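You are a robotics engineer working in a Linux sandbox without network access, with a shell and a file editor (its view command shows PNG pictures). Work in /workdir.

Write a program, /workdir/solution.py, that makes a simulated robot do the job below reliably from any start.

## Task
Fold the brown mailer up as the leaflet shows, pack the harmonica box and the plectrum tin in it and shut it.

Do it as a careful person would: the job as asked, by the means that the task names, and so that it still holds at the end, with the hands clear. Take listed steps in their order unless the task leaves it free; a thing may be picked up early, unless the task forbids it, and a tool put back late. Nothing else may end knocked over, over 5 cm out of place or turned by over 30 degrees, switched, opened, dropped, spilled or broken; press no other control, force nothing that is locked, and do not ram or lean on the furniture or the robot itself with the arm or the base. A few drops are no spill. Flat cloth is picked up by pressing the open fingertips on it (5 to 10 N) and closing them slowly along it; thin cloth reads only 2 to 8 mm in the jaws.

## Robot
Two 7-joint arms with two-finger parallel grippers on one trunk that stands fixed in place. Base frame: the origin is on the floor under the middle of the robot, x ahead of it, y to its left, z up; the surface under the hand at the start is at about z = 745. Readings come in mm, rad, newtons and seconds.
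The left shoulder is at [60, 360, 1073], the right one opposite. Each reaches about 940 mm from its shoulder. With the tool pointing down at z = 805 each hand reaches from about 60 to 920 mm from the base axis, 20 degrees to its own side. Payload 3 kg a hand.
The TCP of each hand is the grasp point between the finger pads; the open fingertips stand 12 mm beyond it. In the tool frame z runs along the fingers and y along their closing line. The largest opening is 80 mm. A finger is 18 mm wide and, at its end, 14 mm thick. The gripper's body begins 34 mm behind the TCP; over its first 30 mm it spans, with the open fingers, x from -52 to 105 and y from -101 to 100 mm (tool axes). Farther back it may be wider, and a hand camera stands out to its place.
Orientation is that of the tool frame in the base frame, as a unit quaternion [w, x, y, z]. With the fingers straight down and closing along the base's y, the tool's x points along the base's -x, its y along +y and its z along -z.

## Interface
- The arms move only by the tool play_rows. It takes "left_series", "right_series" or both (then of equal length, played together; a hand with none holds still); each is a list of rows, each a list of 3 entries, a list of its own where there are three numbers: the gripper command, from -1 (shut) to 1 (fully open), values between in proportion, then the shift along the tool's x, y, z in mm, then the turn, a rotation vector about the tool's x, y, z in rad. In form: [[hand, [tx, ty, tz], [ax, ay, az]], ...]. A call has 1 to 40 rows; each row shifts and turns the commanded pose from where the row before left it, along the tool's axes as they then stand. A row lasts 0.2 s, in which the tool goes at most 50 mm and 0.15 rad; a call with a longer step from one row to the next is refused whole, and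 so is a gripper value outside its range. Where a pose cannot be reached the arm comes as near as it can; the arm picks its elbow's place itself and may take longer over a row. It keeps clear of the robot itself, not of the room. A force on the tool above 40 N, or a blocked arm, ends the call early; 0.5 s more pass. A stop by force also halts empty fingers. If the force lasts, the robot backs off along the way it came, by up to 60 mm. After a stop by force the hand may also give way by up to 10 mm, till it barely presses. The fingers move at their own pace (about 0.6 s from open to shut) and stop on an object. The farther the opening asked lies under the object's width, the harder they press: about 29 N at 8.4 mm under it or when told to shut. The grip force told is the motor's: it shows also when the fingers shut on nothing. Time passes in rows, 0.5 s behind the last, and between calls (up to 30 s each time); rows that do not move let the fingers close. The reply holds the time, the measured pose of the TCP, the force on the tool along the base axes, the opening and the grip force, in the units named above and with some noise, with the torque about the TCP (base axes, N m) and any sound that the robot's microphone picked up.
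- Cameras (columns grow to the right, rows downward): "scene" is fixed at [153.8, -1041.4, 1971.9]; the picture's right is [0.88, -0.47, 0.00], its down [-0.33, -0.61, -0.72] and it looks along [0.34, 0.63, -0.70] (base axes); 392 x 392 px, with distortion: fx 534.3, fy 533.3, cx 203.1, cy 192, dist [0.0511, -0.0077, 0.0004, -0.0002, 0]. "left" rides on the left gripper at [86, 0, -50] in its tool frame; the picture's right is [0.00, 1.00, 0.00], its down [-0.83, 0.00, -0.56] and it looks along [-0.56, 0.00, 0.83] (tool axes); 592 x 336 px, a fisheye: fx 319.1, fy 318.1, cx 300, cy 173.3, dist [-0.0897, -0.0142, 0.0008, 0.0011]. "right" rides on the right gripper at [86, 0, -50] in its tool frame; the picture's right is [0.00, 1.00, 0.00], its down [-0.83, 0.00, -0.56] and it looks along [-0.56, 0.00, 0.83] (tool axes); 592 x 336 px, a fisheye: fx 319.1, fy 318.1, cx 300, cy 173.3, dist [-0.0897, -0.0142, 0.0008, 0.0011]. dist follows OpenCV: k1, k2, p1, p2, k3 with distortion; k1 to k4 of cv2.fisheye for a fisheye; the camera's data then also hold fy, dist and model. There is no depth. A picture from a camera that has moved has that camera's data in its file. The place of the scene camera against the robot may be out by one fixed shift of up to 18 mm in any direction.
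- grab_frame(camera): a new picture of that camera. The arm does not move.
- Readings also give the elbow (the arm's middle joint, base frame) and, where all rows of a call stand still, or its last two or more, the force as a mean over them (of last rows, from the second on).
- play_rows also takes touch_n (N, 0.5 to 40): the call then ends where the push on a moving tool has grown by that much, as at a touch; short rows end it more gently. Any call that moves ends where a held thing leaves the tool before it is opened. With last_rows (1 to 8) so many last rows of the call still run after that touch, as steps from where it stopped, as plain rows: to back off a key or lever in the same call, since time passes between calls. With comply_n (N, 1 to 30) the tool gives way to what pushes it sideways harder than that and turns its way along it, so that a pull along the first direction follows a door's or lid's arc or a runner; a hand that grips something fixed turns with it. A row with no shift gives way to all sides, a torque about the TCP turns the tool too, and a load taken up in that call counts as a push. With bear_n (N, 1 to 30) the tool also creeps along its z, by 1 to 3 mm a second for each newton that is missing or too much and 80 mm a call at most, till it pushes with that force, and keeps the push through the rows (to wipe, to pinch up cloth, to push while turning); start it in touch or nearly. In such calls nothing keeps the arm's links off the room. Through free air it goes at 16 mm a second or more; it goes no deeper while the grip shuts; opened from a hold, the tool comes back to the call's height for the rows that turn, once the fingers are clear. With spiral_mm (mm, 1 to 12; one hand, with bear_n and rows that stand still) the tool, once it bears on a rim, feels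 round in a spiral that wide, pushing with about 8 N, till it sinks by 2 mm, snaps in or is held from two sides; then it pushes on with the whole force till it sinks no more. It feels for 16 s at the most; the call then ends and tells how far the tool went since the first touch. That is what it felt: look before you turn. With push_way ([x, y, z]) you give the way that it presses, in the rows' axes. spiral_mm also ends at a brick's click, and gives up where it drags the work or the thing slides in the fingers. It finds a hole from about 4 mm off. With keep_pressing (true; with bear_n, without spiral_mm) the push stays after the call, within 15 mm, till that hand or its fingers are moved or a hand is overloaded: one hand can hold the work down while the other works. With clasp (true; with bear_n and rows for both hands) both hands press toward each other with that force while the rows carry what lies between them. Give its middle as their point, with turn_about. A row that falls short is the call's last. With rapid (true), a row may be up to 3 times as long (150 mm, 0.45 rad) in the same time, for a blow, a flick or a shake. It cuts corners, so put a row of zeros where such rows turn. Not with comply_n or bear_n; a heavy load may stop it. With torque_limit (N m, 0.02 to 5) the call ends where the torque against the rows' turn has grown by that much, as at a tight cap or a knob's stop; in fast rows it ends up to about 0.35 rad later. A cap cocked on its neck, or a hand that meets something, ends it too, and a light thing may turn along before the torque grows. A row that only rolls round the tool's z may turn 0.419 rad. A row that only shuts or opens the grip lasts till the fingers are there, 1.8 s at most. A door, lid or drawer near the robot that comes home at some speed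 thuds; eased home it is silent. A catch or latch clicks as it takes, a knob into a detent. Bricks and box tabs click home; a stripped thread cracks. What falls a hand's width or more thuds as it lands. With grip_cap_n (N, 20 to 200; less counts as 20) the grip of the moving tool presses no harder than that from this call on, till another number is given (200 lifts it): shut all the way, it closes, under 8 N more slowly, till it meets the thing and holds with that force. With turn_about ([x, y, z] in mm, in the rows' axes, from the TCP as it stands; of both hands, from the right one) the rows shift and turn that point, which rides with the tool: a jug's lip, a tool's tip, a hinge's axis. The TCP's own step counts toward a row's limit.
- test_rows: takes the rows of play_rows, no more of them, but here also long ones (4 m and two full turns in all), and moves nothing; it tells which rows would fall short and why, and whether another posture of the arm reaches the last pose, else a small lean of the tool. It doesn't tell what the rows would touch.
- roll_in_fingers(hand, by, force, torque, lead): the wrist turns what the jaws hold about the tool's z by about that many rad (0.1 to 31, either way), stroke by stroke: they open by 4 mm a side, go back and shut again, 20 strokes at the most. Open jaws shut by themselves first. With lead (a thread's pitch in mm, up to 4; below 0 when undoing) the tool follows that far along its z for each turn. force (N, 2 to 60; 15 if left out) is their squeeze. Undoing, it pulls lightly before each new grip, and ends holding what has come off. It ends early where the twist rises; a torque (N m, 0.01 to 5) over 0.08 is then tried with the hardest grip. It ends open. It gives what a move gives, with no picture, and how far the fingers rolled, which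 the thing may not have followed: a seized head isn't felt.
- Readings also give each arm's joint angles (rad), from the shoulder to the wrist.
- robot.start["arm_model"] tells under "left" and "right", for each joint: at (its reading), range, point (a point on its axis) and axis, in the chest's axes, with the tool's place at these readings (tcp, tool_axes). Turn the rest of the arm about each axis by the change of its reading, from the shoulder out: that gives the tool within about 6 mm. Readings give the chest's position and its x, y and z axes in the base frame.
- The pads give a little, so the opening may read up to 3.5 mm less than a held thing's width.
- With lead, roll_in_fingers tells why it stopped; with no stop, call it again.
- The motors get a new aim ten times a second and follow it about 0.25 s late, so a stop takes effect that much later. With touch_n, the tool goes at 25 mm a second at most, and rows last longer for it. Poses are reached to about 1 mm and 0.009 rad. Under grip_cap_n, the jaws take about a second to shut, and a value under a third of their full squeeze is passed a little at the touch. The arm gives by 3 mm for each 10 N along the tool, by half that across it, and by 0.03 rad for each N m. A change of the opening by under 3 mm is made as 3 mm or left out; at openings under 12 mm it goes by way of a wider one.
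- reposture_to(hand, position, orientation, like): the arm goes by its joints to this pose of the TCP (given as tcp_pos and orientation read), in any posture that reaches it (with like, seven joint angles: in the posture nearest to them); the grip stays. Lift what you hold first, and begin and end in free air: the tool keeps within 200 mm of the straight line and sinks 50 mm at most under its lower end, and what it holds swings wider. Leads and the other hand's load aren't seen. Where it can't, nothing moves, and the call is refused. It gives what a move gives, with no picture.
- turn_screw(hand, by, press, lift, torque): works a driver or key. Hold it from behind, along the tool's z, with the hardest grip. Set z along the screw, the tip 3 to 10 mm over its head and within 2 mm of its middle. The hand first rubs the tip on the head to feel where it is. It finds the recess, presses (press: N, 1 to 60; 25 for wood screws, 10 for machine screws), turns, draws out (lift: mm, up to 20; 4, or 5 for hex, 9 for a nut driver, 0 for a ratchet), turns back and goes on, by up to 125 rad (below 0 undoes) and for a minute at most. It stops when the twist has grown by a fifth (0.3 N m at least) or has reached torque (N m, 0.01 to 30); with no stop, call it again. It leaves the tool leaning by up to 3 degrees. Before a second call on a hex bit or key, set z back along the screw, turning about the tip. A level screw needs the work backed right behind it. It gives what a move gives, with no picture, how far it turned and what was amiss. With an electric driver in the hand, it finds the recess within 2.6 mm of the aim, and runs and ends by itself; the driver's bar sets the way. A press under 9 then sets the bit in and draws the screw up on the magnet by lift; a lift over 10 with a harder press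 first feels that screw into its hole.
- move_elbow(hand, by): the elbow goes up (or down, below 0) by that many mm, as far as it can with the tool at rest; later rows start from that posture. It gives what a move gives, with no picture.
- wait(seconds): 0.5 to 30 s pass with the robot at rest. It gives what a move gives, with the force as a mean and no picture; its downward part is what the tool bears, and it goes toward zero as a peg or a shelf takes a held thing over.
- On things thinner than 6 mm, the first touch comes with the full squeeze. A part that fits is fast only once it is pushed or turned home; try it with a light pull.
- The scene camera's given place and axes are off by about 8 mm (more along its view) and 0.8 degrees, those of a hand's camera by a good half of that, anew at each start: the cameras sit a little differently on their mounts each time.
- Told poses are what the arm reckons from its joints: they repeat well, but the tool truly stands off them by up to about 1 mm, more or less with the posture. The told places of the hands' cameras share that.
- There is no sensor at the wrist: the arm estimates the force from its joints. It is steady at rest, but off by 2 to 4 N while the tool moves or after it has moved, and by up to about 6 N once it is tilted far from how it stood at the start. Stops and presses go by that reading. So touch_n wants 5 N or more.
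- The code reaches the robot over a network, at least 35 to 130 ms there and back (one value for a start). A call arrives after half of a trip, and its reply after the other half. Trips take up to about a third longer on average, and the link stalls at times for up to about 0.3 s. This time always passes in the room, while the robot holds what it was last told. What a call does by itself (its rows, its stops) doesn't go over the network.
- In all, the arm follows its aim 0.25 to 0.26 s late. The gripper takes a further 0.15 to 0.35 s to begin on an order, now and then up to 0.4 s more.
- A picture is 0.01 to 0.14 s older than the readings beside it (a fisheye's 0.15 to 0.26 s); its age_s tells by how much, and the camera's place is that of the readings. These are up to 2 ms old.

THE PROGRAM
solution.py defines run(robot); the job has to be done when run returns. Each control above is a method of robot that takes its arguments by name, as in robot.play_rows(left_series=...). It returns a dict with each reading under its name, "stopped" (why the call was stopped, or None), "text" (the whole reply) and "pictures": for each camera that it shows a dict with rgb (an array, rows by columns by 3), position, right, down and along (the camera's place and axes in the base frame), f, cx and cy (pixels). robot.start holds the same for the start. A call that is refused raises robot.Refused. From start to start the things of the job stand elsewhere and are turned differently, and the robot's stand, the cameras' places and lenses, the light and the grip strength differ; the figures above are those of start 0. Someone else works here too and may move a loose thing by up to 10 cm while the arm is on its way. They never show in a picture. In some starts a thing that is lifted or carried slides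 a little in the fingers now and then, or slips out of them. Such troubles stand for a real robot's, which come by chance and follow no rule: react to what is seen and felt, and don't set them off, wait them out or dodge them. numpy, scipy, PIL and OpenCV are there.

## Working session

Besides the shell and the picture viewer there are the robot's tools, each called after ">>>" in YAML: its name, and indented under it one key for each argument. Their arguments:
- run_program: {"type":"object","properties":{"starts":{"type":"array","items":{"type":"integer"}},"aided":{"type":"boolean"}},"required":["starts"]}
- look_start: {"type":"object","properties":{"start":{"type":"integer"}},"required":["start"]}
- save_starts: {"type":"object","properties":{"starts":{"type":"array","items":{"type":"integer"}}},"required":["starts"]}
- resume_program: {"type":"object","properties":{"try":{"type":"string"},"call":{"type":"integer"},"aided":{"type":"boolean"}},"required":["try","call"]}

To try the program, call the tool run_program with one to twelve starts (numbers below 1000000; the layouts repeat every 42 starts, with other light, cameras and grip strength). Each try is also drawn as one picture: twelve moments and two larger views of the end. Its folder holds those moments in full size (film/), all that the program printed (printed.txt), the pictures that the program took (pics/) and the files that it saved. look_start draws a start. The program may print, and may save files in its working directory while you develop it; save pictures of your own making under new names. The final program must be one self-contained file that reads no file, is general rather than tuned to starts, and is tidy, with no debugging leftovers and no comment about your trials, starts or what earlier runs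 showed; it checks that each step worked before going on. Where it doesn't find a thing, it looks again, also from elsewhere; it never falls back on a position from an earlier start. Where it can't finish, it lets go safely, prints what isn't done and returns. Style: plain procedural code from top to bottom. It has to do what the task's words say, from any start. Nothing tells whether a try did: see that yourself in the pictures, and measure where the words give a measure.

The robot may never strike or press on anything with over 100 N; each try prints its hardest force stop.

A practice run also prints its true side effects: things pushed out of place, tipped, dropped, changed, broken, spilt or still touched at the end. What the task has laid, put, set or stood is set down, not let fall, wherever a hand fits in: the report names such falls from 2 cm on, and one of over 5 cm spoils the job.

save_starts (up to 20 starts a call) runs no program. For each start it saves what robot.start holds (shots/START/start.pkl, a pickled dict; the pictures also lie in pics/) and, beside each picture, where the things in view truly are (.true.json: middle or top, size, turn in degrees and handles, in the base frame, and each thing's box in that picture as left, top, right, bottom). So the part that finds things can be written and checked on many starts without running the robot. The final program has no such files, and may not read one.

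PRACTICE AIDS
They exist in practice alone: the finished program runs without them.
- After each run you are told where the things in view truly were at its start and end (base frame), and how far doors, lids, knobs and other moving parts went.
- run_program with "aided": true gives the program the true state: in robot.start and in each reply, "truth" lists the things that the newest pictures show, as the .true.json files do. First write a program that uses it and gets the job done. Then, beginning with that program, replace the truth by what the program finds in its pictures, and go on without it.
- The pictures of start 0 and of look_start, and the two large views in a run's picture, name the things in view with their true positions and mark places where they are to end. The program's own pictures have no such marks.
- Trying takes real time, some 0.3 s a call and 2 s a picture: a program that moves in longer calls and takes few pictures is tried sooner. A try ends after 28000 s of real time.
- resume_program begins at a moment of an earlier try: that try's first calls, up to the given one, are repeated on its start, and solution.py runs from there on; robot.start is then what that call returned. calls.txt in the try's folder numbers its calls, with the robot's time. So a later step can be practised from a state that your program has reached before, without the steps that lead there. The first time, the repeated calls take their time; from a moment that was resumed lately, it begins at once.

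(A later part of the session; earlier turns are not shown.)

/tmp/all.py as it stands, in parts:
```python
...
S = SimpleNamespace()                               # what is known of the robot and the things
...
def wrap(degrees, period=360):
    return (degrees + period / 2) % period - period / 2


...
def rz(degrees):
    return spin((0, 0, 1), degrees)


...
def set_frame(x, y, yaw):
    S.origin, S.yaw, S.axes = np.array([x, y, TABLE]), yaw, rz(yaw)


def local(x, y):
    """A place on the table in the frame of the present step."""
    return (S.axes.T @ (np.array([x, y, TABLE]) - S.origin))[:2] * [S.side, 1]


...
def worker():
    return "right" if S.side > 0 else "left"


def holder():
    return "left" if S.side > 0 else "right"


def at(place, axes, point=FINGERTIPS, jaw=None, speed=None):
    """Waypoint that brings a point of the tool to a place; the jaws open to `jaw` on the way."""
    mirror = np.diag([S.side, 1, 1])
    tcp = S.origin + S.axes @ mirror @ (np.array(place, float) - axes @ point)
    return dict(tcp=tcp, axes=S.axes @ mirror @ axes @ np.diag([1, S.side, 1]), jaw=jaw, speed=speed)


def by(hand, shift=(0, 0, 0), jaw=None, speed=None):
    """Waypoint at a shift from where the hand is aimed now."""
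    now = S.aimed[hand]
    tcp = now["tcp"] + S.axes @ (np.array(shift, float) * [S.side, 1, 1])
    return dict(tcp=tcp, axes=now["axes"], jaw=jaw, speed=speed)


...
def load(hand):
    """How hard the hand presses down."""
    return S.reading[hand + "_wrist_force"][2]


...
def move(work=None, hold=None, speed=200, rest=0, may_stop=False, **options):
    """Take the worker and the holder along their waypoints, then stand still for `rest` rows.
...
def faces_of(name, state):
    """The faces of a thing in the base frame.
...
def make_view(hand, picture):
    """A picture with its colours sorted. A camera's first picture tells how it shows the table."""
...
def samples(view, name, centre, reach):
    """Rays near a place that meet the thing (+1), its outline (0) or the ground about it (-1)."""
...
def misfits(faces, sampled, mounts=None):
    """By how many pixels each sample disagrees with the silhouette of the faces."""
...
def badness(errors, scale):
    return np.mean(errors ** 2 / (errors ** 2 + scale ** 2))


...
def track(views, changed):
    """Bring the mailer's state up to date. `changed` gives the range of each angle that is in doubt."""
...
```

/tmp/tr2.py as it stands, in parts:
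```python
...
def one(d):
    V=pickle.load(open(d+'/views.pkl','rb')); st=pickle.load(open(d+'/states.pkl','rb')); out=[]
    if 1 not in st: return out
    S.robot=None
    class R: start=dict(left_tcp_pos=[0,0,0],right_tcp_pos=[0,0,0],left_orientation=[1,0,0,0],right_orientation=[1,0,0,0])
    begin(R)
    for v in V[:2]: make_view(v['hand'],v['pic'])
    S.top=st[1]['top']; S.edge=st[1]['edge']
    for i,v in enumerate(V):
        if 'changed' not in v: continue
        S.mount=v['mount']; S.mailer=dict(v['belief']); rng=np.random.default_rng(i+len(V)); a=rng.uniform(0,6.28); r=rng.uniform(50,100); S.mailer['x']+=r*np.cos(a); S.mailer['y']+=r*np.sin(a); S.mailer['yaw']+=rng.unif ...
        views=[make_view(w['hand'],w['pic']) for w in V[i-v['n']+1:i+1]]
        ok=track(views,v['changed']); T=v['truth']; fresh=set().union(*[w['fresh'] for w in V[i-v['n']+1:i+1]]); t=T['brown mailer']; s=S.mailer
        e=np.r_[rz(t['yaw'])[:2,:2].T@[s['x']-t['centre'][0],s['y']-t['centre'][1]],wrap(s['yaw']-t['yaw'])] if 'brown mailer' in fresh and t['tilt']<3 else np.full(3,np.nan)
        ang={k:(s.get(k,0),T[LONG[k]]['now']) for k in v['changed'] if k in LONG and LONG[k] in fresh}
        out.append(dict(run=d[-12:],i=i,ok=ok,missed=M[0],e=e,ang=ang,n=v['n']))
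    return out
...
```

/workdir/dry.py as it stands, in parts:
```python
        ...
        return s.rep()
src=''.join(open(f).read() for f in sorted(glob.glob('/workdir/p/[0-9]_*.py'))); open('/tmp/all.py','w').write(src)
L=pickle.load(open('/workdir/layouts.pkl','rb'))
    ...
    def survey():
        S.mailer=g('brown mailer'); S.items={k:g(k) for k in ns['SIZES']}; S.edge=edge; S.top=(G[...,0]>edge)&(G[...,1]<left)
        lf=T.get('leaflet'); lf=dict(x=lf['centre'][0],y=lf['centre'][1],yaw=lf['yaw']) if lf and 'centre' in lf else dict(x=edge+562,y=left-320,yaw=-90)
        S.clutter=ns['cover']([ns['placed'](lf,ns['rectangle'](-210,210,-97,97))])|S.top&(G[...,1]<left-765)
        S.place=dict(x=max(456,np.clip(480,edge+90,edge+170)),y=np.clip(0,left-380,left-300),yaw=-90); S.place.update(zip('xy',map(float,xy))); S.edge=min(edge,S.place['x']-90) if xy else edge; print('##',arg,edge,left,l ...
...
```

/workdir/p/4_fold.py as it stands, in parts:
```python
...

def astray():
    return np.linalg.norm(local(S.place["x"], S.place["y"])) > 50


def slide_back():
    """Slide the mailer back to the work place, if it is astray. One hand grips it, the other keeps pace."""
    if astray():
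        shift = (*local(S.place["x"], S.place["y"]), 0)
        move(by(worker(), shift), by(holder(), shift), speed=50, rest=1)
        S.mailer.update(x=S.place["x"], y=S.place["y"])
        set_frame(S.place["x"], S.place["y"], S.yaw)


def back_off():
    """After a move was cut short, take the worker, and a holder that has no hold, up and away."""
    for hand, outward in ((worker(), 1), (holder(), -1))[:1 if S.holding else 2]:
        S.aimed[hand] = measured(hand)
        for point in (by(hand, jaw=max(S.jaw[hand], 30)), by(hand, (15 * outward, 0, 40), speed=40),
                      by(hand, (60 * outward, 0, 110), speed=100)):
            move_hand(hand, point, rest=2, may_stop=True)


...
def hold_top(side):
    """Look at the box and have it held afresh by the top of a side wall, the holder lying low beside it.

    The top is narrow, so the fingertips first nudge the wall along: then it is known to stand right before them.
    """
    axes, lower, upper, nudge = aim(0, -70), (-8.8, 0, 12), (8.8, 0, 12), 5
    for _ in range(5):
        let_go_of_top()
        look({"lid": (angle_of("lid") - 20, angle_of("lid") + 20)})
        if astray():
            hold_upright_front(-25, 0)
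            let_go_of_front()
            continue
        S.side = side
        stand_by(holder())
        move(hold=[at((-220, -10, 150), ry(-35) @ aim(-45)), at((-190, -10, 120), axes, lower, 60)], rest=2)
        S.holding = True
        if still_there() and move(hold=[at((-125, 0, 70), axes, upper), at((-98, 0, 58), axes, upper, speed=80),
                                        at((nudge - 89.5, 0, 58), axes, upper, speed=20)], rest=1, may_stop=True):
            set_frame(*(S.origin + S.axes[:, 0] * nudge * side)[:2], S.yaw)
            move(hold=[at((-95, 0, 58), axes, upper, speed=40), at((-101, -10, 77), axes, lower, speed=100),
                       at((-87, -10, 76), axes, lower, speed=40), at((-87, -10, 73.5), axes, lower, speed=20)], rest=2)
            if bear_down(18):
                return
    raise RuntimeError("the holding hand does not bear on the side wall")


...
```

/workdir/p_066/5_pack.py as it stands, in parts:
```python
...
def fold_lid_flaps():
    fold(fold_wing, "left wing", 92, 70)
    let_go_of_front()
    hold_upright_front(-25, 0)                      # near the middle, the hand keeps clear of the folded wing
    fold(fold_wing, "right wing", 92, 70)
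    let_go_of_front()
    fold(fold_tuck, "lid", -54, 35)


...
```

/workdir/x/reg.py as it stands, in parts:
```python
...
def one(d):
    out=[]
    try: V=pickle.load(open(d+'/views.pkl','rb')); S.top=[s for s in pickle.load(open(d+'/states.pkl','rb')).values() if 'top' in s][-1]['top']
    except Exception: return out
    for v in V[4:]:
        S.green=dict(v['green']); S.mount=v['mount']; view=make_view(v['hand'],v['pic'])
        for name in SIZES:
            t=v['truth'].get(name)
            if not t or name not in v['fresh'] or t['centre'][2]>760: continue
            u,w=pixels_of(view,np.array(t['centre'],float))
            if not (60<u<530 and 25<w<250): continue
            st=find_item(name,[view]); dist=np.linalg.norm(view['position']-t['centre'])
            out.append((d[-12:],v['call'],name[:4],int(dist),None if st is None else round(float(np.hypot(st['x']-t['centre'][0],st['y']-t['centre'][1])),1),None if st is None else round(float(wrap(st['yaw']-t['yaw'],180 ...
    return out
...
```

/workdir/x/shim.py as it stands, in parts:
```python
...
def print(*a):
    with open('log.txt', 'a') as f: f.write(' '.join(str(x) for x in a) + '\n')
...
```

View /tmp/vm.png

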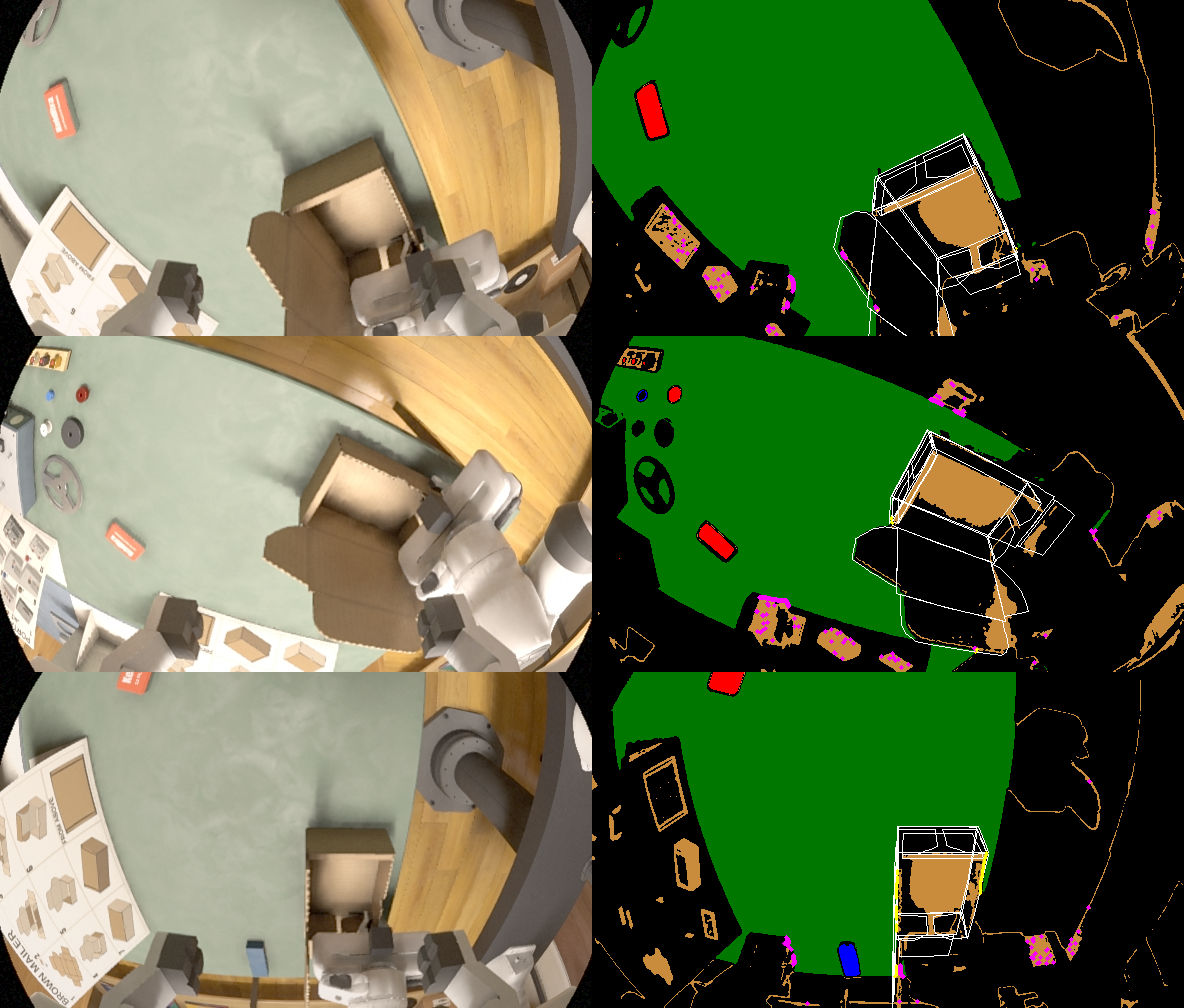

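```bash
cd /workdir; cat > /tmp/ev.py <<'E'
import pickle,glob,numpy as np,os
src=''.join(open(f).read() for f in sorted(glob.glob('/workdir/p/[0-9]_*.py'))); exec(src)
R={}
for d in sorted(glob.glob('/workdir/runs/066_*')):
    V=pickle.load(open(d+'/views.pkl','rb')); st=pickle.load(open(d+'/states.pkl','rb')); S.top=st[max(st)]['top']
    for i,v in enumerate(V):
        ch=v.get('changed') or {}
        if not ch or v['truth']['brown mailer']['tilt']>20: continue
        k=next(iter(ch))
        S.green=dict(v['green']); S.mount=v['mount']; S.mailer=dict(v['belief']); views=[make_view(w['hand'],w['pic']) for w in V[i-v['n']+1:i+1]]
        if not track(views,ch): continue
        sm=[samples(w,'mailer',(S.mailer['x'],S.mailer['y']),330) for w in views]
        b=lambda a:1000*badness(misfits(faces_of('mailer',{**S.mailer,k:a}),sm),6)
        R.setdefault((k.replace('left ','').replace('right ',''),round(v['belief'].get(k,0)/10)*10),[]).append(round(b(0)-b(S.mailer[k])))
for k,v in R.items(): print(k,sorted(v)[:12])
E
python3 /tmp/ev.py
```

```text
('back', 20) [99, 107, 107, 116, 132, 134, 135, 135, 136, 137, 137, 142]
('front', 60) [1, 3, 5, 7, 7, 8, 24, 26, 81, 85, 85, 93]
('back', 70) [111, 120, 122, 125, 135, 137, 142, 143, 151, 152, 155, 161]
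('back ear', 80) [2, 3, 4, 4, 5, 5, 5, 6, 7, 7, 7, 7]
('front ear', 80) [2, 2, 2, 3, 4, 4, 4, 4, 5, 5, 5, 6]
('back', 80) [133, 134, 135, 137, 139, 141, 141, 142, 143, 146, 146, 147]
('wing', 90) [17, 18, 18, 19, 19, 19, 20, 20, 21, 21, 21, 22]
('lid', 0) [1, 5, 5, 7, 8, 8, 10, 10, 12, 17, 23]
('lid', -50) [107, 110, 112, 112, 116, 116, 117, 118, 119, 120, 120, 122]
('lid', 90) [91, 94, 96, 98, 98, 99, 103, 105, 110, 118]
```

```bash
cd /workdir; python3 - <<'E'
f='p/4_fold.py'; s=open(f).read()
a=s.index('def astray'); b=s.index('def back_off')
s=s[:a]+'''def astray():
    return np.linalg.norm(local(S.place["x"], S.place["y"])) > 50 or abs(wrap(S.yaw - S.place["yaw"])) > 10


def slide_back():
    """Slide the mailer back to the work place, if it is astray. One hand grips it, the other keeps pace."""
    if astray():
        turn, origin = rz(S.place["yaw"] - S.yaw), S.origin
        S.mailer.update(S.place)
        set_frame(**S.place)
        move(*[dict(by(hand), tcp=S.origin + turn @ (S.aimed[hand]["tcp"] - origin), axes=turn @ S.aimed[hand]["axes"])
               for hand in (worker(), holder())], speed=50, rest=1)


'''+s[b:]
s=s.replace('''at((-101, -10, 77), axes, lower, speed=100),
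                       at((-87, -10, 76), axes, lower, speed=40), at((-87, -10, 73.5), axes, lower, speed=20)], rest=2)''','''at((-101, -10, 77), axes, lower, speed=100),
                       at((-85.5, -10, 76), axes, lower, speed=40), at((-85.5, -10, 73.5), axes, lower, speed=20)], rest=2)''')
open(f,'w').write(s)
f='p/5_pack.py'; s=open(f).read()
s=s.replace('"left wing", 92, 70)','"left wing", 92, 25)').replace('"right wing", 92, 70)','"right wing", 92, 25)')
open(f,'w').write(s)
E
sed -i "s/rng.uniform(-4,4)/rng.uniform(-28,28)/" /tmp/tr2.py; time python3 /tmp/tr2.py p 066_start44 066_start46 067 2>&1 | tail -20
```

```text
81 lost 0 missed pct [0. 2. 4.] bias [-0.27, -0.39, -0.1] rms [1.26, 1.67, 0.88]
{'front': '-0.4+-2.1', 'back': '-0.3+-0.7', 'back ear': '-3.8+-1.3', 'front ear': '6.9+-0.6', 'lid': '1.4+-2.2'}
066_start442 18 1 True 0.00 [-1.6 -2.6 -0.5] {}
066_start442 25 1 True 0.00 [  8.1 -11.1   6.3] {}
066_start442 28 1 True 0.01 [-0.6 -0.9 -3.2] {'lid': '-49/-53'}
real	1m13.325s
user	2m15.279s
sys	0m1.595s
```

```bash
cd /workdir; ./mk
```

```text
(no output)
```

>>> run_program:
  starts: [462,463,464,466,467,468,469,470,471,472,474,475]
  aided: true

```text
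start 462: the program ran to its end; ended at 744 s after 344 calls; force stops 1, the hardest at 40 N; side effects: none; picture: runs/068_start462/film.png
truly, at the start (base frame, mm): brown mailer middle [597.0, 1.0, 746.0], turned -113.0 degrees; harmonica box middle [751.0, 209.0, 756.0], turned 95.0 degrees; brown mailer inside top [601.0, -1.0, 748.0], turned -113.0 degrees; plectrum tin middle [632.0, -302.0, 754.0], turned 176.0 degrees; brown mailer left front ear middle [559.0, 136.0, 746.0], turned to -0.0 degrees (shut 90.0, open 0.0); brown mailer left inner wall middle [670.0, 176.0, 746.0], turned to 0.0 degrees (shut 90.0, open 0.0); brown mailer right inner wall middle [525.0, -174.0, 746.0], turned to 0.0 degrees (shut 90.0, open 0.0); brown mailer left wall top middle [657.0, 144.0, 746.0], turned to 0.0 degrees (shut 90.0, open 0.0); reel nut middle [540.0, -455.0, 752.0], turned -90.0 degrees; brown mailer left outer wall middle [643.0, 112.0, 746.0], turned to -0.0 degrees (shut 90.0, open 0.0); brown mailer right wall top middle [538.0, -142.0, 746.0], turned to 0.0 degrees (shut 90.0, open 0.0); reel table middle [615.0, -470.0, 752.0], turned -90.0 degrees; brown mailer right back ear middle [635.0, -134.0, 746.0], turned to 0.0 degrees (shut 90.0, open 0.0); brown mailer right outer wall middle [551.0, -110.0, 746.0], turned to -0.0 degrees (shut 90.0, open 0.0); brown mailer front wall middle [516.0, 35.0, 746.0], turned to 0.0 degrees (shut 90.0, open 0.0); brown mailer right lid wing middle [720.0, -159.0, 746.0], turned to 0.0 degrees (shut 90.0, open 0.0)
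truly, at the end (base frame, mm): brown mailer left wall top middle [535.0, 88.0, 810.0], turned to 88.3 degrees (shut 90.0, open 0.0); brown mailer right wall top middle [534.0, -83.0, 810.0], turned to 87.7 degrees (shut 90.0, open 0.0); brown mailer left lid wing middle [535.0, 78.0, 786.0], turned to 93.9 degrees (shut 90.0, open 0.0); brown mailer left outer wall middle [535.0, 91.0, 778.0], turned to 89.6 degrees (shut 90.0, open 0.0); brown mailer right lid wing middle [535.0, -72.0, 786.0], turned to 95.1 degrees (shut 90.0, open 0.0); brown mailer right outer wall middle [534.0, -86.0, 778.0], turned to 89.6 degrees (shut 90.0, open 0.0); brown mailer left inner wall middle [535.0, 84.0, 779.0], turned to 91.0 degrees (shut 90.0, open 0.0); brown mailer right inner wall middle [534.0, -79.0, 779.0], turned to 91.6 degrees (shut 90.0, open 0.0); brown mailer lid middle [535.0, 3.0, 809.0], turned to 89.6 degrees (shut 90.0, open 0.0); brown mailer tuck flap middle [481.0, 3.0, 780.0], turned to 90.0 degrees (shut 90.0, open 0.0); brown mailer front wall middle [478.0, 3.0, 778.0], turned to 89.2 degrees (shut 90.0, open 0.0); brown mailer back wall middle [590.0, 3.0, 778.0], turned to 91.1 degrees (shut 90.0, open 0.0); reel nut middle [540.0, -455.0, 752.0], turned -90.0 degrees; reel table middle [615.0, -470.0, 752.0], turned -90.0 degrees; roller cap middle [560.0, -550.0, 751.0], turned -90.0 degrees
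truly, parts that move: brown mailer left front ear turns from 90 (shut) to 0 (open) degrees: -0 at the start, -0 to 154.9 on the way, 89.5 at the end; brown mailer left inner wall turns from 90 (shut) to 0 (open) degrees: 0 at the start, -0.4 to 109.1 on the way, 91 at the end; brown mailer right inner wall turns from 90 (shut) to 0 (open) degrees: 0 at the start, -0.7 to 111.6 on the way, 91.6 at the end; brown mailer left wall top turns from 90 (shut) to 0 (open) degrees: 0 at the start, -0.6 to 99.2 on the way, 88.3 at the end; brown mailer left outer wall turns from 90 (shut) to 0 (open) degrees: -0 at the start, -2.1 to 90.5 on the way, 89.6 at the end; brown mailer right wall top turns from 90 (shut) to 0 (open) degrees: 0 at the start, -0.9 to 91.4 on the way, 87.7 at the end; brown mailer right back ear turns from 90 (shut) to 0 (open) degrees: 0 at the start, -1 to 172 on the way, 89.5 at the end; brown mailer right outer wall turns from 90 (shut) to 0 (open) degrees: -0 at the start, -2.9 to 90.5 on the way, 89.6 at the end

start 463: the program ran to its end; ended at 670 s after 300 calls; force stops 0; side effects: none; picture: runs/068_start463/film.png
truly, at the start (base frame, mm): brown mailer middle [513.0, 23.0, 746.0], turned -100.0 degrees; harmonica box middle [676.0, 212.0, 756.0], turned 70.0 degrees; brown mailer inside top [517.0, 22.0, 748.0], turned -100.0 degrees; plectrum tin middle [613.0, -250.0, 754.0], turned 87.0 degrees; brown mailer left inner wall middle [546.0, 209.0, 746.0], turned to 0.0 degrees (shut 90.0, open 0.0); brown mailer left wall top middle [540.0, 175.0, 746.0], turned to 0.0 degrees (shut 90.0, open 0.0); brown mailer left front ear middle [447.0, 146.0, 746.0], turned to -0.0 degrees (shut 90.0, open 0.0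); brown mailer left outer wall middle [534.0, 141.0, 746.0], turned to -0.0 degrees (shut 90.0, open 0.0); brown mailer left back ear middle [618.0, 116.0, 746.0], turned to 0.0 degrees (shut 90.0, open 0.0); brown mailer front wall middle [427.0, 38.0, 746.0], turned to 0.0 degrees (shut 90.0, open 0.0); brown mailer right inner wall middle [480.0, -163.0, 747.0], turned to -0.0 degrees (shut 90.0, open 0.0); brown mailer right back ear middle [579.0, -101.0, 746.0], turned to 0.0 degrees (shut 90.0, open 0.0); brown mailer right wall top middle [486.0, -130.0, 746.0], turned to -0.0 degrees (shut 90.0, open 0.0); brown mailer right lid wing middle [667.0, -107.0, 747.0], turned to 0.0 degrees (shut 90.0, open 0.0); brown mailer left lid wing middle [703.0, 91.0, 747.0], turned to 0.0 degrees (shut 90.0, open 0.0); brown mailer back wall middle [600.0, 7.0, 746.0], turned to 0.0 degrees (shut 90.0, open 0.0)
truly, at the end (base frame, mm): brown mailer left wall top middle [487.0, 89.0, 810.0], turned to 89.2 degrees (shut 90.0, open 0.0); brown mailer right wall top middle [495.0, -81.0, 810.0], turned to 87.3 degrees (shut 90.0, open 0.0); brown mailer left lid wing middle [488.0, 79.0, 785.0], turned to 94.7 degrees (shut 90.0, open 0.0); brown mailer left outer wall middle [486.0, 93.0, 778.0], turned to 89.6 degrees (shut 90.0, open 0.0); brown mailer left inner wall middle [487.0, 85.0, 779.0], turned to 90.1 degrees (shut 90.0, open 0.0); brown mailer right outer wall middle [495.0, -84.0, 778.0], turned to 89.6 degrees (shut 90.0, open 0.0); brown mailer right lid wing middle [495.0, -71.0, 785.0], turned to 94.2 degrees (shut 90.0, open 0.0); brown mailer right inner wall middle [495.0, -77.0, 779.0], turned to 92.0 degrees (shut 90.0, open 0.0); brown mailer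 lid middle [491.0, 4.0, 808.0], turned to 90.6 degrees (shut 90.0, open 0.0); brown mailer tuck flap middle [437.0, 1.0, 778.0], turned to 89.0 degrees (shut 90.0, open 0.0); brown mailer front wall middle [434.0, 1.0, 778.0], turned to 89.2 degrees (shut 90.0, open 0.0); brown mailer back wall middle [547.0, 7.0, 778.0], turned to 91.1 degrees (shut 90.0, open 0.0); reel nut middle [440.0, -455.0, 752.0], turned -90.0 degrees; reel table middle [515.0, -470.0, 752.0], turned -90.0 degrees; empty reel middle [640.0, -502.0, 750.0], turned -90.0 degrees; guide roller middle [525.0, -550.0, 754.0], turned -90.0 degrees
truly, parts that move: brown mailer left inner wall turns from 90 (shut) to 0 (open) degrees: 0 at the start, -0.6 to 103.1 on the way, 90.1 at the end; brown mailer left wall top turns from 90 (shut) to 0 (open) degrees: 0 at the start, -0.8 to 99.2 on the way, 89.2 at the end; brown mailer left front ear turns from 90 (shut) to 0 (open) degrees: -0 at the start, -0 to 152.8 on the way, 89.5 at the end; brown mailer left outer wall turns from 90 (shut) to 0 (open) degrees: -0 at the start, -2.9 to 90.5 on the way, 89.6 at the end; brown mailer left back ear turns from 90 (shut) to 0 (open) degrees: 0 at the start, -0.7 to 172 on the way, 89.5 at the end; brown mailer front wall turns from 90 (shut) to 0 (open) degrees: 0 at the start, -9.2 to 122.6 on the way, 89.2 at the end; brown mailer right inner wall turns from 90 (shut) to 0 (open) degrees: -0 at the start, -0.4 to 114.6 on the way, 92 at the end; brown mailer right back ear turns from 90 (shut) to 0 (open) degrees: 0 at the start, -0.7 to 171.5 on the way, 89.5 at the end

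start 464: the program ran to its end; ended at 947 s after 573 calls; force stops 1, the hardest at 40 N; side effects: band mailer left side is still touched; band mailer left roll is still touched; picture: runs/068_start464/film.png
truly, at the start (base frame, mm): brown mailer middle [567.0, -18.0, 746.0], turned -81.0 degrees; harmonica box middle [798.0, 248.0, 756.0], turned 63.0 degrees; brown mailer inside top [571.0, -17.0, 748.0], turned -81.0 degrees; plectrum tin middle [887.0, -199.0, 754.0], turned 26.0 degrees; brown mailer right inner wall middle [596.0, -205.0, 746.0], turned to 0.0 degrees (shut 90.0, open 0.0); brown mailer right wall top middle [591.0, -171.0, 746.0], turned to 0.0 degrees (shut 90.0, open 0.0); brown mailer right outer wall middle [585.0, -136.0, 746.0], turned to -0.0 degrees (shut 90.0, open 0.0); reel nut middle [540.0, -405.0, 752.0], turned -90.0 degrees; brown mailer right front ear middle [498.0, -140.0, 746.0], turned to -0.0 degrees (shut 90.0, open 0.0); reel table middle [615.0, -420.0, 752.0], turned -90.0 degrees; brown mailer right back ear middle [669.0, -113.0, 746.0], turned to 0.0 degrees (shut 90.0, open 0.0); playback head middle [490.0, -485.0, 765.0], turned -90.0 degrees; brown mailer left inner wall middle [538.0, 169.0, 746.0], turned to 0.0 degrees (shut 90.0, open 0.0); roller cap middle [560.0, -500.0, 751.0], turned -90.0 degrees; guide roller middle [625.0, -500.0, 754.0], turned -90.0 degrees; brown mailer left wall top middle [543.0, 135.0, 746.0], turned to 0.0 degrees (shut 90.0, open 0.0)
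truly, at the end (base frame, mm): brown mailer middle [526.0, -9.0, 746.0], turned -91.0 degrees; harmonica box middle [798.0, 248.0, 756.0], turned 63.0 degrees; brown mailer inside top [530.0, -9.0, 748.0], turned -91.0 degrees; plectrum tin middle [970.0, -224.0, 754.0], turned 25.0 degrees; brown mailer left wall top middle [527.0, 75.0, 810.0], turned to 88.4 degrees (shut 90.0, open 0.0); brown mailer left outer wall middle [527.0, 79.0, 778.0], turned to 90.0 degrees (shut 90.0, open 0.0); brown mailer left lid wing middle [616.0, 65.0, 860.0], turned to 95.2 degrees (shut 90.0, open 0.0); brown mailer front wall middle [469.0, -9.0, 778.0], turned to 90.1 degrees (shut 90.0, open 0.0); brown mailer back wall middle [583.0, -10.0, 778.0], turned to 89.3 degrees (shut 90.0, open 0.0); brown mailer lid middle [628.0, -10.0, 841.0], turned to -54.2 degrees (shut 90.0, open 0.0); brown mailer right wall top middle [525.0, -94.0, 810.0], turned to 87.8 degrees (shut 90.0, open 0.0); brown mailer right inner wall middle [525.0, -91.0, 779.0], turned to 91.5 degrees (shut 90.0, open 0.0); brown mailer tuck flap middle [673.0, -11.0, 901.0], turned to 53.3 degrees (shut 90.0, open 0.0); brown mailer right lid wing middle [614.0, -86.0, 860.0], turned to 93.9 degrees (shut 90.0, open 0.0); empty reel middle [740.0, -452.0, 750.0], turned -90.0 degrees; leaflet middle [1233.0, -275.0, 878.0], turned 90.0 degrees
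truly, parts that move: brown mailer right inner wall turns from 90 (shut) to 0 (open) degrees: 0 at the start, -0.6 to 112.4 on the way, 91.5 at the end; brown mailer right wall top turns from 90 (shut) to 0 (open) degrees: 0 at the start, -0.9 to 92.5 on the way, 87.8 at the end; brown mailer right outer wall turns from 90 (shut) to 0 (open) degrees: -0 at the start, -2.9 to 90.5 on the way, 89.6 at the end; brown mailer right front ear turns from 90 (shut) to 0 (open) degrees: -0 at the start, -0 to 151.8 on the way, 89.5 at the end; brown mailer right back ear turns from 90 (shut) to 0 (open) degrees: 0 at the start, -0.8 to 169.8 on the way, 89.5 at the end; brown mailer left inner wall turns from 90 (shut) to 0 (open) degrees: 0 at the start, -0.3 to 110.3 on the way, 90.9 at the end; brown mailer left wall top turns from 90 (shut) to 0 (open) degrees: 0 at the start, -0.5 to 99.2 on the way, 88.4 at the end; brown mailer left front ear turns from 90 (shut) to 0 (open) degrees: -0 at the start, -0 to 155 on the way, 89.6 at the end

start 466: the program ran to its end; ended at 755 s after 343 calls; force stops 0; side effects: none; picture: runs/068_start466/film.png
truly, at the start (base frame, mm): brown mailer middle [568.0, -50.0, 746.0], turned -65.0 degrees; harmonica box middle [681.0, 221.0, 756.0], turned -155.0 degrees; brown mailer inside top [572.0, -48.0, 748.0], turned -65.0 degrees; plectrum tin middle [778.0, -147.0, 754.0], turned 85.0 degrees; brown mailer right front ear middle [535.0, -186.0, 746.0], turned to -0.0 degrees (shut 90.0, open 0.0); brown mailer right outer wall middle [618.0, -159.0, 746.0], turned to -0.0 degrees (shut 90.0, open 0.0); brown mailer right wall top middle [633.0, -191.0, 746.0], turned to 0.0 degrees (shut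 90.0, open 0.0); brown mailer front wall middle [488.0, -86.0, 746.0], turned to 0.0 degrees (shut 90.0, open 0.0); brown mailer right inner wall middle [647.0, -222.0, 746.0], turned to 0.0 degrees (shut 90.0, open 0.0); brown mailer right back ear middle [693.0, -114.0, 746.0], turned to 0.0 degrees (shut 90.0, open 0.0); reel nut middle [490.0, -455.0, 752.0], turned -90.0 degrees; brown mailer left inner wall middle [489.0, 122.0, 746.0], turned to 0.0 degrees (shut 90.0, open 0.0); brown mailer left wall top middle [504.0, 91.0, 746.0], turned to 0.0 degrees (shut 90.0, open 0.0); brown mailer left back ear middle [601.0, 86.0, 746.0], turned to 0.0 degrees (shut 90.0, open 0.0); brown mailer left outer wall middle [518.0, 59.0, 746.0], turned to -0.0 degrees (shut 90.0, open 0.0); brown mailer left front ear middle [443.0, 14.0, 746.0], turned to -0.0 degrees (shut 90.0, open 0.0)
truly, at the end (base frame, mm): brown mailer left wall top middle [481.0, 80.0, 810.0], turned to 88.7 degrees (shut 90.0, open 0.0); brown mailer right wall top middle [487.0, -90.0, 810.0], turned to 87.6 degrees (shut 90.0, open 0.0); brown mailer left lid wing middle [481.0, 71.0, 786.0], turned to 93.0 degrees (shut 90.0, open 0.0); brown mailer right lid wing middle [486.0, -80.0, 786.0], turned to 93.2 degrees (shut 90.0, open 0.0); brown mailer left outer wall middle [481.0, 84.0, 778.0], turned to 89.6 degrees (shut 90.0, open 0.0); brown mailer right outer wall middle [487.0, -93.0, 778.0], turned to 89.6 degrees (shut 90.0, open 0.0); brown mailer left inner wall middle [481.0, 77.0, 779.0], turned to 90.6 degrees (shut 90.0, open 0.0); brown mailer right inner wall middle [487.0, -86.0, 779.0], turned to 91.7 degrees (shut 90.0, open 0.0); brown mailer lid middle [484.0,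 -5.0, 809.0], turned to 89.0 degrees (shut 90.0, open 0.0); brown mailer tuck flap middle [430.0, -7.0, 781.0], turned to 90.6 degrees (shut 90.0, open 0.0); brown mailer front wall middle [427.0, -7.0, 778.0], turned to 89.2 degrees (shut 90.0, open 0.0); brown mailer back wall middle [540.0, -3.0, 778.0], turned to 91.1 degrees (shut 90.0, open 0.0); reel nut middle [490.0, -455.0, 752.0], turned -90.0 degrees; reel table middle [565.0, -470.0, 752.0], turned -90.0 degrees; roller cap middle [510.0, -550.0, 751.0], turned -90.0 degrees; guide roller middle [575.0, -550.0, 754.0], turned -90.0 degrees
truly, parts that move: brown mailer right front ear turns from 90 (shut) to 0 (open) degrees: -0 at the start, -0 to 151.8 on the way, 89.5 at the end; brown mailer right outer wall turns from 90 (shut) to 0 (open) degrees: -0 at the start, -3.1 to 90.5 on the way, 89.6 at the end; brown mailer right wall top turns from 90 (shut) to 0 (open) degrees: 0 at the start, -1 to 91.2 on the way, 87.6 at the end; brown mailer front wall turns from 90 (shut) to 0 (open) degrees: 0 at the start, -6.9 to 122.5 on the way, 89.2 at the end; brown mailer right inner wall turns from 90 (shut) to 0 (open) degrees: 0 at the start, -0.8 to 111.7 on the way, 91.7 at the end; brown mailer right back ear turns from 90 (shut) to 0 (open) degrees: 0 at the start, -0.6 to 171.2 on the way, 89.5 at the end; brown mailer left inner wall turns from 90 (shut) to 0 (open) degrees: 0 at the start, -0.2 to 106.3 on the way, 90.6 at the end; brown mailer left wall top turns from 90 (shut) to 0 (open) degrees: 0 at the start, -0.4 to 99.1 on the way, 88.7 at the end

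start 467: the program ran to its end; ended at 687 s after 291 calls; force stops 0; side effects: none; picture: runs/068_start467/film.png
truly, at the start (base frame, mm): brown mailer middle [491.0, 12.0, 746.0], turned -121.0 degrees; harmonica box middle [675.0, 321.0, 756.0], turned 127.0 degrees; brown mailer inside top [495.0, 10.0, 748.0], turned -121.0 degrees; plectrum tin middle [749.0, -240.0, 754.0], turned -151.0 degrees; brown mailer left inner wall middle [590.0, 174.0, 746.0], turned to 0.0 degrees (shut 90.0, open 0.0); brown mailer left wall top middle [572.0, 144.0, 746.0], turned to 0.0 degrees (shut 90.0, open 0.0); brown mailer left front ear middle [474.0, 151.0, 746.0], turned to -0.0 degrees (shut 90.0, open 0.0); brown mailer left outer wall middle [554.0, 115.0, 746.0], turned to -0.0 degrees (shut 90.0, open 0.0); brown mailer right lid wing middle [589.0, -164.0, 746.0], turned to 0.0 degrees (shut 90.0, open 0.0); brown mailer right back ear middle [508.0, -127.0, 746.0], turned to 0.0 degrees (shut 90.0, open 0.0); brown mailer left back ear middle [623.0, 61.0, 746.0], turned to 0.0 degrees (shut 90.0, open 0.0); brown mailer right wall top middle [411.0, -120.0, 746.0], turned to 0.0 degrees (shut 90.0, open 0.0); brown mailer right outer wall middle [429.0, -90.0, 746.0], turned to -0.0 degrees (shut 90.0, open 0.0); brown mailer right inner wall middle [393.0, -150.0, 746.0], turned to 0.0 degrees (shut 90.0, open 0.0); brown mailer lid middle [641.0, -78.0, 746.0], turned to -0.0 degrees (shut 90.0, open 0.0); brown mailer back wall middle [567.0, -34.0, 746.0], turned to -0.0 degrees (shut 90.0, open 0.0)
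truly, at the end (base frame, mm): brown mailer left wall top middle [479.0, 143.0, 810.0], turned to 88.9 degrees (shut 90.0, open 0.0); brown mailer right wall top middle [490.0, -27.0, 810.0], turned to 87.6 degrees (shut 90.0, open 0.0); brown mailer left lid wing middle [480.0, 133.0, 785.0], turned to 95.9 degrees (shut 90.0, open 0.0); brown mailer left outer wall middle [478.0, 146.0, 778.0], turned to 89.6 degrees (shut 90.0, open 0.0); brown mailer right lid wing middle [490.0, -17.0, 785.0], turned to 93.4 degrees (shut 90.0, open 0.0); brown mailer left inner wall middle [479.0, 139.0, 779.0], turned to 90.4 degrees (shut 90.0, open 0.0); brown mailer right outer wall middle [490.0, -30.0, 778.0], turned to 89.6 degrees (shut 90.0, open 0.0); brown mailer right inner wall middle [490.0, -23.0, 779.0], turned to 91.7 degrees (shut 90.0, open 0.0); brown mailer lid middle [485.0, 58.0, 808.0], turned to 90.2 degrees (shut 90.0, open 0.0); brown mailer tuck flap middle [430.0, 55.0, 779.0], turned to 89.4 degrees (shut 90.0, open 0.0); brown mailer front wall middle [427.0, 54.0, 778.0], turned to 89.2 degrees (shut 90.0, open 0.0); brown mailer back wall middle [540.0, 62.0, 778.0], turned to 91.1 degrees (shut 90.0, open 0.0); reel nut middle [440.0, -355.0, 752.0], turned -90.0 degrees; reel table middle [515.0, -370.0, 752.0], turned -90.0 degrees; playback head middle [390.0, -435.0, 765.0], turned -90.0 degrees; roller cap middle [460.0, -450.0, 751.0], turned -90.0 degrees
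truly, parts that move: brown mailer left inner wall turns from 90 (shut) to 0 (open) degrees: 0 at the start, 0 to 108.1 on the way, 90.4 at the end; brown mailer left wall top turns from 90 (shut) to 0 (open) degrees: 0 at the start, -0.1 to 99.3 on the way, 88.9 at the end; brown mailer left front ear turns from 90 (shut) to 0 (open) degrees: -0 at the start, -0 to 153.9 on the way, 89.5 at the end; brown mailer left outer wall turns from 90 (shut) to 0 (open) degrees: -0 at the start, -0.9 to 90.5 on the way, 89.6 at the end; brown mailer right lid wing turns from 90 (shut) to 0 (open) degrees: 0 at the start, 0 to 172 on the way, 93.4 at the end; brown mailer right back ear turns from 90 (shut) to 0 (open) degrees: 0 at the start, -0.8 to 170.2 on the way, 89.5 at the end; brown mailer left back ear turns from 90 (shut) to 0 (open) degrees: 0 at the start, -0.8 to 170.4 on the way, 89.5 at the end; brown mailer right wall top turns from 90 (shut) to 0 (open) degrees: 0 at the start, -0.2 to 91.6 on the way, 87.6 at the end

start 468: the program ran to its end; ended at 678 s after 300 calls; force stops 1, the hardest at 40 N; side effects: none; picture: runs/068_start468/film.png
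truly, at the start (base frame, mm): brown mailer middle [577.0, -133.0, 746.0], turned -83.0 degrees; harmonica box middle [642.0, 268.0, 756.0], turned 16.0 degrees; brown mailer inside top [581.0, -133.0, 748.0], turned -83.0 degrees; plectrum tin middle [717.0, -340.0, 754.0], turned 65.0 degrees; brown mailer left inner wall middle [554.0, 54.0, 746.0], turned to 0.0 degrees (shut 90.0, open 0.0); brown mailer left wall top middle [558.0, 20.0, 746.0], turned to 0.0 degrees (shut 90.0, open 0.0); brown mailer right front ear middle [504.0, -253.0, 746.0], turned to -0.0 degrees (shut 90.0, open 0.0); reel nut middle [490.0, -455.0, 752.0], turned -90.0 degrees; brown mailer left outer wall middle [563.0, -14.0, 746.0], turned to -0.0 degrees (shut 90.0, open 0.0); brown mailer right inner wall middle [599.0, -321.0, 746.0], turned to 0.0 degrees (shut 90.0, open 0.0); brown mailer right wall top middle [595.0, -287.0, 746.0], turned to 0.0 degrees (shut 90.0, open 0.0); brown mailer right outer wall middle [591.0, -253.0, 746.0], turned to -0.0 degrees (shut 90.0, open 0.0); brown mailer left back ear middle [650.0, -14.0, 746.0], turned to 0.0 degrees (shut 90.0, open 0.0); reel table middle [565.0, -470.0, 752.0], turned -90.0 degrees; brown mailer left front ear middle [478.0, -34.0, 746.0], turned to -0.0 degrees (shut 90.0, open 0.0); playback head middle [440.0, -535.0, 765.0], turned -90.0 degrees
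truly, at the end (base frame, mm): brown mailer left wall top middle [482.0, 88.0, 810.0], turned to 88.4 degrees (shut 90.0, open 0.0); brown mailer right wall top middle [491.0, -82.0, 810.0], turned to 87.7 degrees (shut 90.0, open 0.0); brown mailer left lid wing middle [483.0, 78.0, 786.0], turned to 93.7 degrees (shut 90.0, open 0.0); brown mailer left outer wall middle [482.0, 91.0, 778.0], turned to 89.6 degrees (shut 90.0, open 0.0); brown mailer left inner wall middle [482.0, 84.0, 779.0], turned to 91.0 degrees (shut 90.0, open 0.0); brown mailer right lid wing middle [491.0, -72.0, 786.0], turned to 93.9 degrees (shut 90.0, open 0.0); brown mailer right outer wall middle [492.0, -85.0, 778.0], turned to 89.6 degrees (shut 90.0, open 0.0); brown mailer right inner wall middle [491.0, -78.0, 779.0], turned to 91.7 degrees (shut 90.0, open 0.0); brown mailer lid middle [487.0, 3.0, 809.0], turned to 89.4 degrees (shut 90.0, open 0.0); brown mailer tuck flap middle [433.0, 0.0, 780.0], turned to 90.2 degrees (shut 90.0, open 0.0); brown mailer front wall middle [430.0, 0.0, 778.0], turned to 89.2 degrees (shut 90.0, open 0.0); brown mailer back wall middle [543.0, 6.0, 778.0], turned to 91.1 degrees (shut 90.0, open 0.0); reel nut middle [490.0, -455.0, 752.0], turned -90.0 degrees; reel table middle [565.0, -470.0, 752.0], turned -90.0 degrees; playback head middle [440.0, -535.0, 765.0], turned -90.0 degrees; roller cap middle [510.0, -550.0, 751.0], turned -90.0 degrees
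truly, parts that move: brown mailer left inner wall turns from 90 (shut) to 0 (open) degrees: 0 at the start, -0.4 to 108.6 on the way, 91 at the end; brown mailer left wall top turns from 90 (shut) to 0 (open) degrees: 0 at the start, -0.6 to 99.3 on the way, 88.4 at the end; brown mailer right front ear turns from 90 (shut) to 0 (open) degrees: -0 at the start, -0 to 151.3 on the way, 89.5 at the end; brown mailer left outer wall turns from 90 (shut) to 0 (open) degrees: -0 at the start, -2.1 to 90.5 on the way, 89.6 at the end; brown mailer right inner wall turns from 90 (shut) to 0 (open) degrees: 0 at the start, -0.7 to 107.4 on the way, 91.7 at the end; brown mailer right wall top turns from 90 (shut) to 0 (open) degrees: 0 at the start, -0.8 to 93.6 on the way, 87.7 at the end; brown mailer right outer wall turns from 90 (shut) to 0 (open) degrees: -0 at the start, -2.6 to 90.5 on the way, 89.6 at the end; brown mailer left back ear turns from 90 (shut) to 0 (open) degrees: 0 at the start, -0.7 to 172 on the way, 89.5 at the end

start 469: the program ran to its end; ended at 746 s after 344 calls; force stops 1, the hardest at 40 N; side effects: none; picture: runs/068_start469/film.png
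truly, at the start (base frame, mm): brown mailer middle [567.0, 53.0, 746.0], turned -96.0 degrees; harmonica box middle [701.0, 358.0, 756.0], turned -2.0 degrees; brown mailer inside top [571.0, 53.0, 748.0], turned -96.0 degrees; plectrum tin middle [694.0, -192.0, 754.0], turned -58.0 degrees; brown mailer right inner wall middle [549.0, -135.0, 746.0], turned to 0.0 degrees (shut 90.0, open 0.0); brown mailer right wall top middle [552.0, -101.0, 746.0], turned to 0.0 degrees (shut 90.0, open 0.0); brown mailer right back ear middle [643.0, -64.0, 746.0], turned to 0.0 degrees (shut 90.0, open 0.0); brown mailer right outer wall middle [556.0, -66.0, 746.0], turned to -0.0 degrees (shut 90.0, open 0.0); brown mailer right lid wing middle [732.0, -63.0, 746.0], turned to 0.0 degrees (shut 90.0, open 0.0); brown mailer right front ear middle [470.0, -48.0, 746.0], turned to -0.0 degrees (shut 90.0, open 0.0); brown mailer back wall middle [655.0, 45.0, 746.0], turned to -0.0 degrees (shut 90.0, open 0.0); brown mailer left inner wall middle [586.0, 242.0, 746.0], turned to 0.0 degrees (shut 90.0, open 0.0); reel table middle [565.0, -370.0, 752.0], turned -90.0 degrees; brown mailer lid middle [741.0, 36.0, 746.0], turned to -0.0 degrees (shut 90.0, open 0.0); reel nut middle [490.0, -355.0, 752.0], turned -90.0 degrees; brown mailer left wall top middle [582.0, 207.0, 746.0], turned to 0.0 degrees (shut 90.0, open 0.0)
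truly, at the end (base frame, mm): brown mailer left wall top middle [480.0, 134.0, 810.0], turned to 88.6 degrees (shut 90.0, open 0.0); brown mailer right wall top middle [485.0, -36.0, 810.0], turned to 87.7 degrees (shut 90.0, open 0.0); brown mailer left lid wing middle [481.0, 124.0, 785.0], turned to 93.8 degrees (shut 90.0, open 0.0); brown mailer left outer wall middle [480.0, 137.0, 778.0], turned to 89.6 degrees (shut 90.0, open 0.0); brown mailer left inner wall middle [480.0, 130.0, 779.0], turned to 90.7 degrees (shut 90.0, open 0.0); brown mailer right outer wall middle [485.0, -40.0, 778.0], turned to 89.6 degrees (shut 90.0, open 0.0); brown mailer right lid wing middle [485.0, -26.0, 785.0], turned to 94.6 degrees (shut 90.0, open 0.0); brown mailer right inner wall middle [485.0, -33.0, 779.0], turned to 91.6 degrees (shut 90.0, open 0.0); brown mailer lid middle [483.0, 49.0, 808.0], turned to 90.3 degrees (shut 90.0, open 0.0); brown mailer tuck flap middle [428.0, 47.0, 779.0], turned to 89.3 degrees (shut 90.0, open 0.0); brown mailer front wall middle [425.0, 47.0, 778.0], turned to 89.2 degrees (shut 90.0, open 0.0); brown mailer back wall middle [538.0, 50.0, 778.0], turned to 91.2 degrees (shut 90.0, open 0.0); reel nut middle [490.0, -355.0, 752.0], turned -90.0 degrees; reel table middle [565.0, -370.0, 752.0], turned -90.0 degrees; playback head middle [440.0, -435.0, 765.0], turned -90.0 degrees; roller cap middle [510.0, -450.0, 751.0], turned -90.0 degrees
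truly, parts that move: brown mailer right inner wall turns from 90 (shut) to 0 (open) degrees: 0 at the start, -0.5 to 111.1 on the way, 91.6 at the end; brown mailer right wall top turns from 90 (shut) to 0 (open) degrees: 0 at the start, -0.7 to 90.5 on the way, 87.7 at the end; brown mailer right back ear turns from 90 (shut) to 0 (open) degrees: 0 at the start, -0.9 to 171.9 on the way, 89.5 at the end; brown mailer right outer wall turns from 90 (shut) to 0 (open) degrees: -0 at the start, -2.3 to 90.5 on the way, 89.6 at the end; brown mailer right lid wing turns from 90 (shut) to 0 (open) degrees: 0 at the start, 0 to 172 on the way, 94.6 at the end; brown mailer right front ear turns from 90 (shut) to 0 (open) degrees: -0 at the start, -0 to 152.8 on the way, 89.5 at the end; brown mailer back wall turns from 90 (shut) to 0 (open) degrees: -0 at the start, -3.8 to 135 on the way, 91.2 at the end; brown mailer left inner wall turns from 90 (shut) to 0 (open) degrees: 0 at the start, -0.7 to 109.1 on the way, 90.7 at the end

start 470: the program ran to its end; ended at 718 s after 325 calls; force stops 0; side effects: none; picture: runs/068_start470/film.png
truly, at the start (base frame, mm): brown mailer middle [504.0, 62.0, 746.0], turned -71.0 degrees; harmonica box middle [646.0, 308.0, 756.0], turned -148.0 degrees; brown mailer inside top [508.0, 63.0, 748.0], turned -71.0 degrees; plectrum tin middle [567.0, -215.0, 754.0], turned 69.0 degrees; brown mailer left inner wall middle [444.0, 241.0, 746.0], turned to 0.0 degrees (shut 90.0, open 0.0); brown mailer left wall top middle [455.0, 209.0, 746.0], turned to 0.0 degrees (shut 90.0, open 0.0); brown mailer left back ear middle [552.0, 194.0, 746.0], turned to 0.0 degrees (shut 90.0, open 0.0);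 brown mailer left outer wall middle [466.0, 176.0, 746.0], turned to -0.0 degrees (shut 90.0, open 0.0); brown mailer right inner wall middle [565.0, -117.0, 746.0], turned to 0.0 degrees (shut 90.0, open 0.0); brown mailer left lid wing middle [638.0, 213.0, 746.0], turned to 0.0 degrees (shut 90.0, open 0.0); brown mailer right wall top middle [554.0, -85.0, 746.0], turned to 0.0 degrees (shut 90.0, open 0.0); brown mailer right back ear middle [622.0, -15.0, 746.0], turned to 0.0 degrees (shut 90.0, open 0.0); brown mailer right outer wall middle [543.0, -52.0, 746.0], turned to -0.0 degrees (shut 90.0, open 0.0); brown mailer right lid wing middle [702.0, 23.0, 746.0], turned to 0.0 degrees (shut 90.0, open 0.0); brown mailer left front ear middle [387.0, 139.0, 746.0], turned to -0.0 degrees (shut 90.0, open 0.0); brown mailer right front ear middle [457.0, -70.0, 746.0], turned to -0.0 degrees (shut 90.0, open 0.0)
truly, at the end (base frame, mm): brown mailer left wall top middle [472.0, 85.0, 810.0], turned to 88.5 degrees (shut 90.0, open 0.0); brown mailer right wall top middle [483.0, -85.0, 810.0], turned to 87.7 degrees (shut 90.0, open 0.0); brown mailer left lid wing middle [473.0, 75.0, 785.0], turned to 93.6 degrees (shut 90.0, open 0.0); brown mailer left outer wall middle [472.0, 88.0, 778.0], turned to 89.6 degrees (shut 90.0, open 0.0); brown mailer left inner wall middle [473.0, 81.0, 779.0], turned to 90.8 degrees (shut 90.0, open 0.0); brown mailer right lid wing middle [482.0, -75.0, 785.0], turned to 94.2 degrees (shut 90.0, open 0.0); brown mailer right outer wall middle [483.0, -88.0, 778.0], turned to 89.6 degrees (shut 90.0, open 0.0); brown mailer right inner wall middle [482.0, -81.0, 779.0], turned to 91.7 degrees (shut 90.0, open 0.0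); brown mailer lid middle [478.0, 0.0, 809.0], turned to 89.7 degrees (shut 90.0, open 0.0); brown mailer tuck flap middle [424.0, -3.0, 780.0], turned to 89.9 degrees (shut 90.0, open 0.0); brown mailer front wall middle [421.0, -3.0, 778.0], turned to 89.2 degrees (shut 90.0, open 0.0); brown mailer back wall middle [533.0, 3.0, 778.0], turned to 91.1 degrees (shut 90.0, open 0.0); reel nut middle [490.0, -405.0, 752.0], turned -90.0 degrees; reel table middle [565.0, -420.0, 752.0], turned -90.0 degrees; playback head middle [440.0, -485.0, 765.0], turned -90.0 degrees; roller cap middle [510.0, -500.0, 751.0], turned -90.0 degrees
truly, parts that move: brown mailer left inner wall turns from 90 (shut) to 0 (open) degrees: 0 at the start, 0 to 110.3 on the way, 90.8 at the end; brown mailer left wall top turns from 90 (shut) to 0 (open) degrees: 0 at the start, -0.1 to 99.2 on the way, 88.5 at the end; brown mailer left back ear turns from 90 (shut) to 0 (open) degrees: 0 at the start, -0.9 to 172 on the way, 89.5 at the end; brown mailer left outer wall turns from 90 (shut) to 0 (open) degrees: -0 at the start, -0.2 to 90.5 on the way, 89.6 at the end; brown mailer right inner wall turns from 90 (shut) to 0 (open) degrees: 0 at the start, 0 to 112.3 on the way, 91.7 at the end; brown mailer left lid wing turns from 90 (shut) to 0 (open) degrees: 0 at the start, -0.2 to 172 on the way, 93.6 at the end; brown mailer right wall top turns from 90 (shut) to 0 (open) degrees: 0 at the start, -0.1 to 90.4 on the way, 87.7 at the end; brown mailer right back ear turns from 90 (shut) to 0 (open) degrees: 0 at the start, -0.9 to 172 on the way, 89.5 at the end

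start 471: the program ran to its end; ended at 703 s after 301 calls; force stops 0; side effects: none; picture: runs/068_start471/film.png
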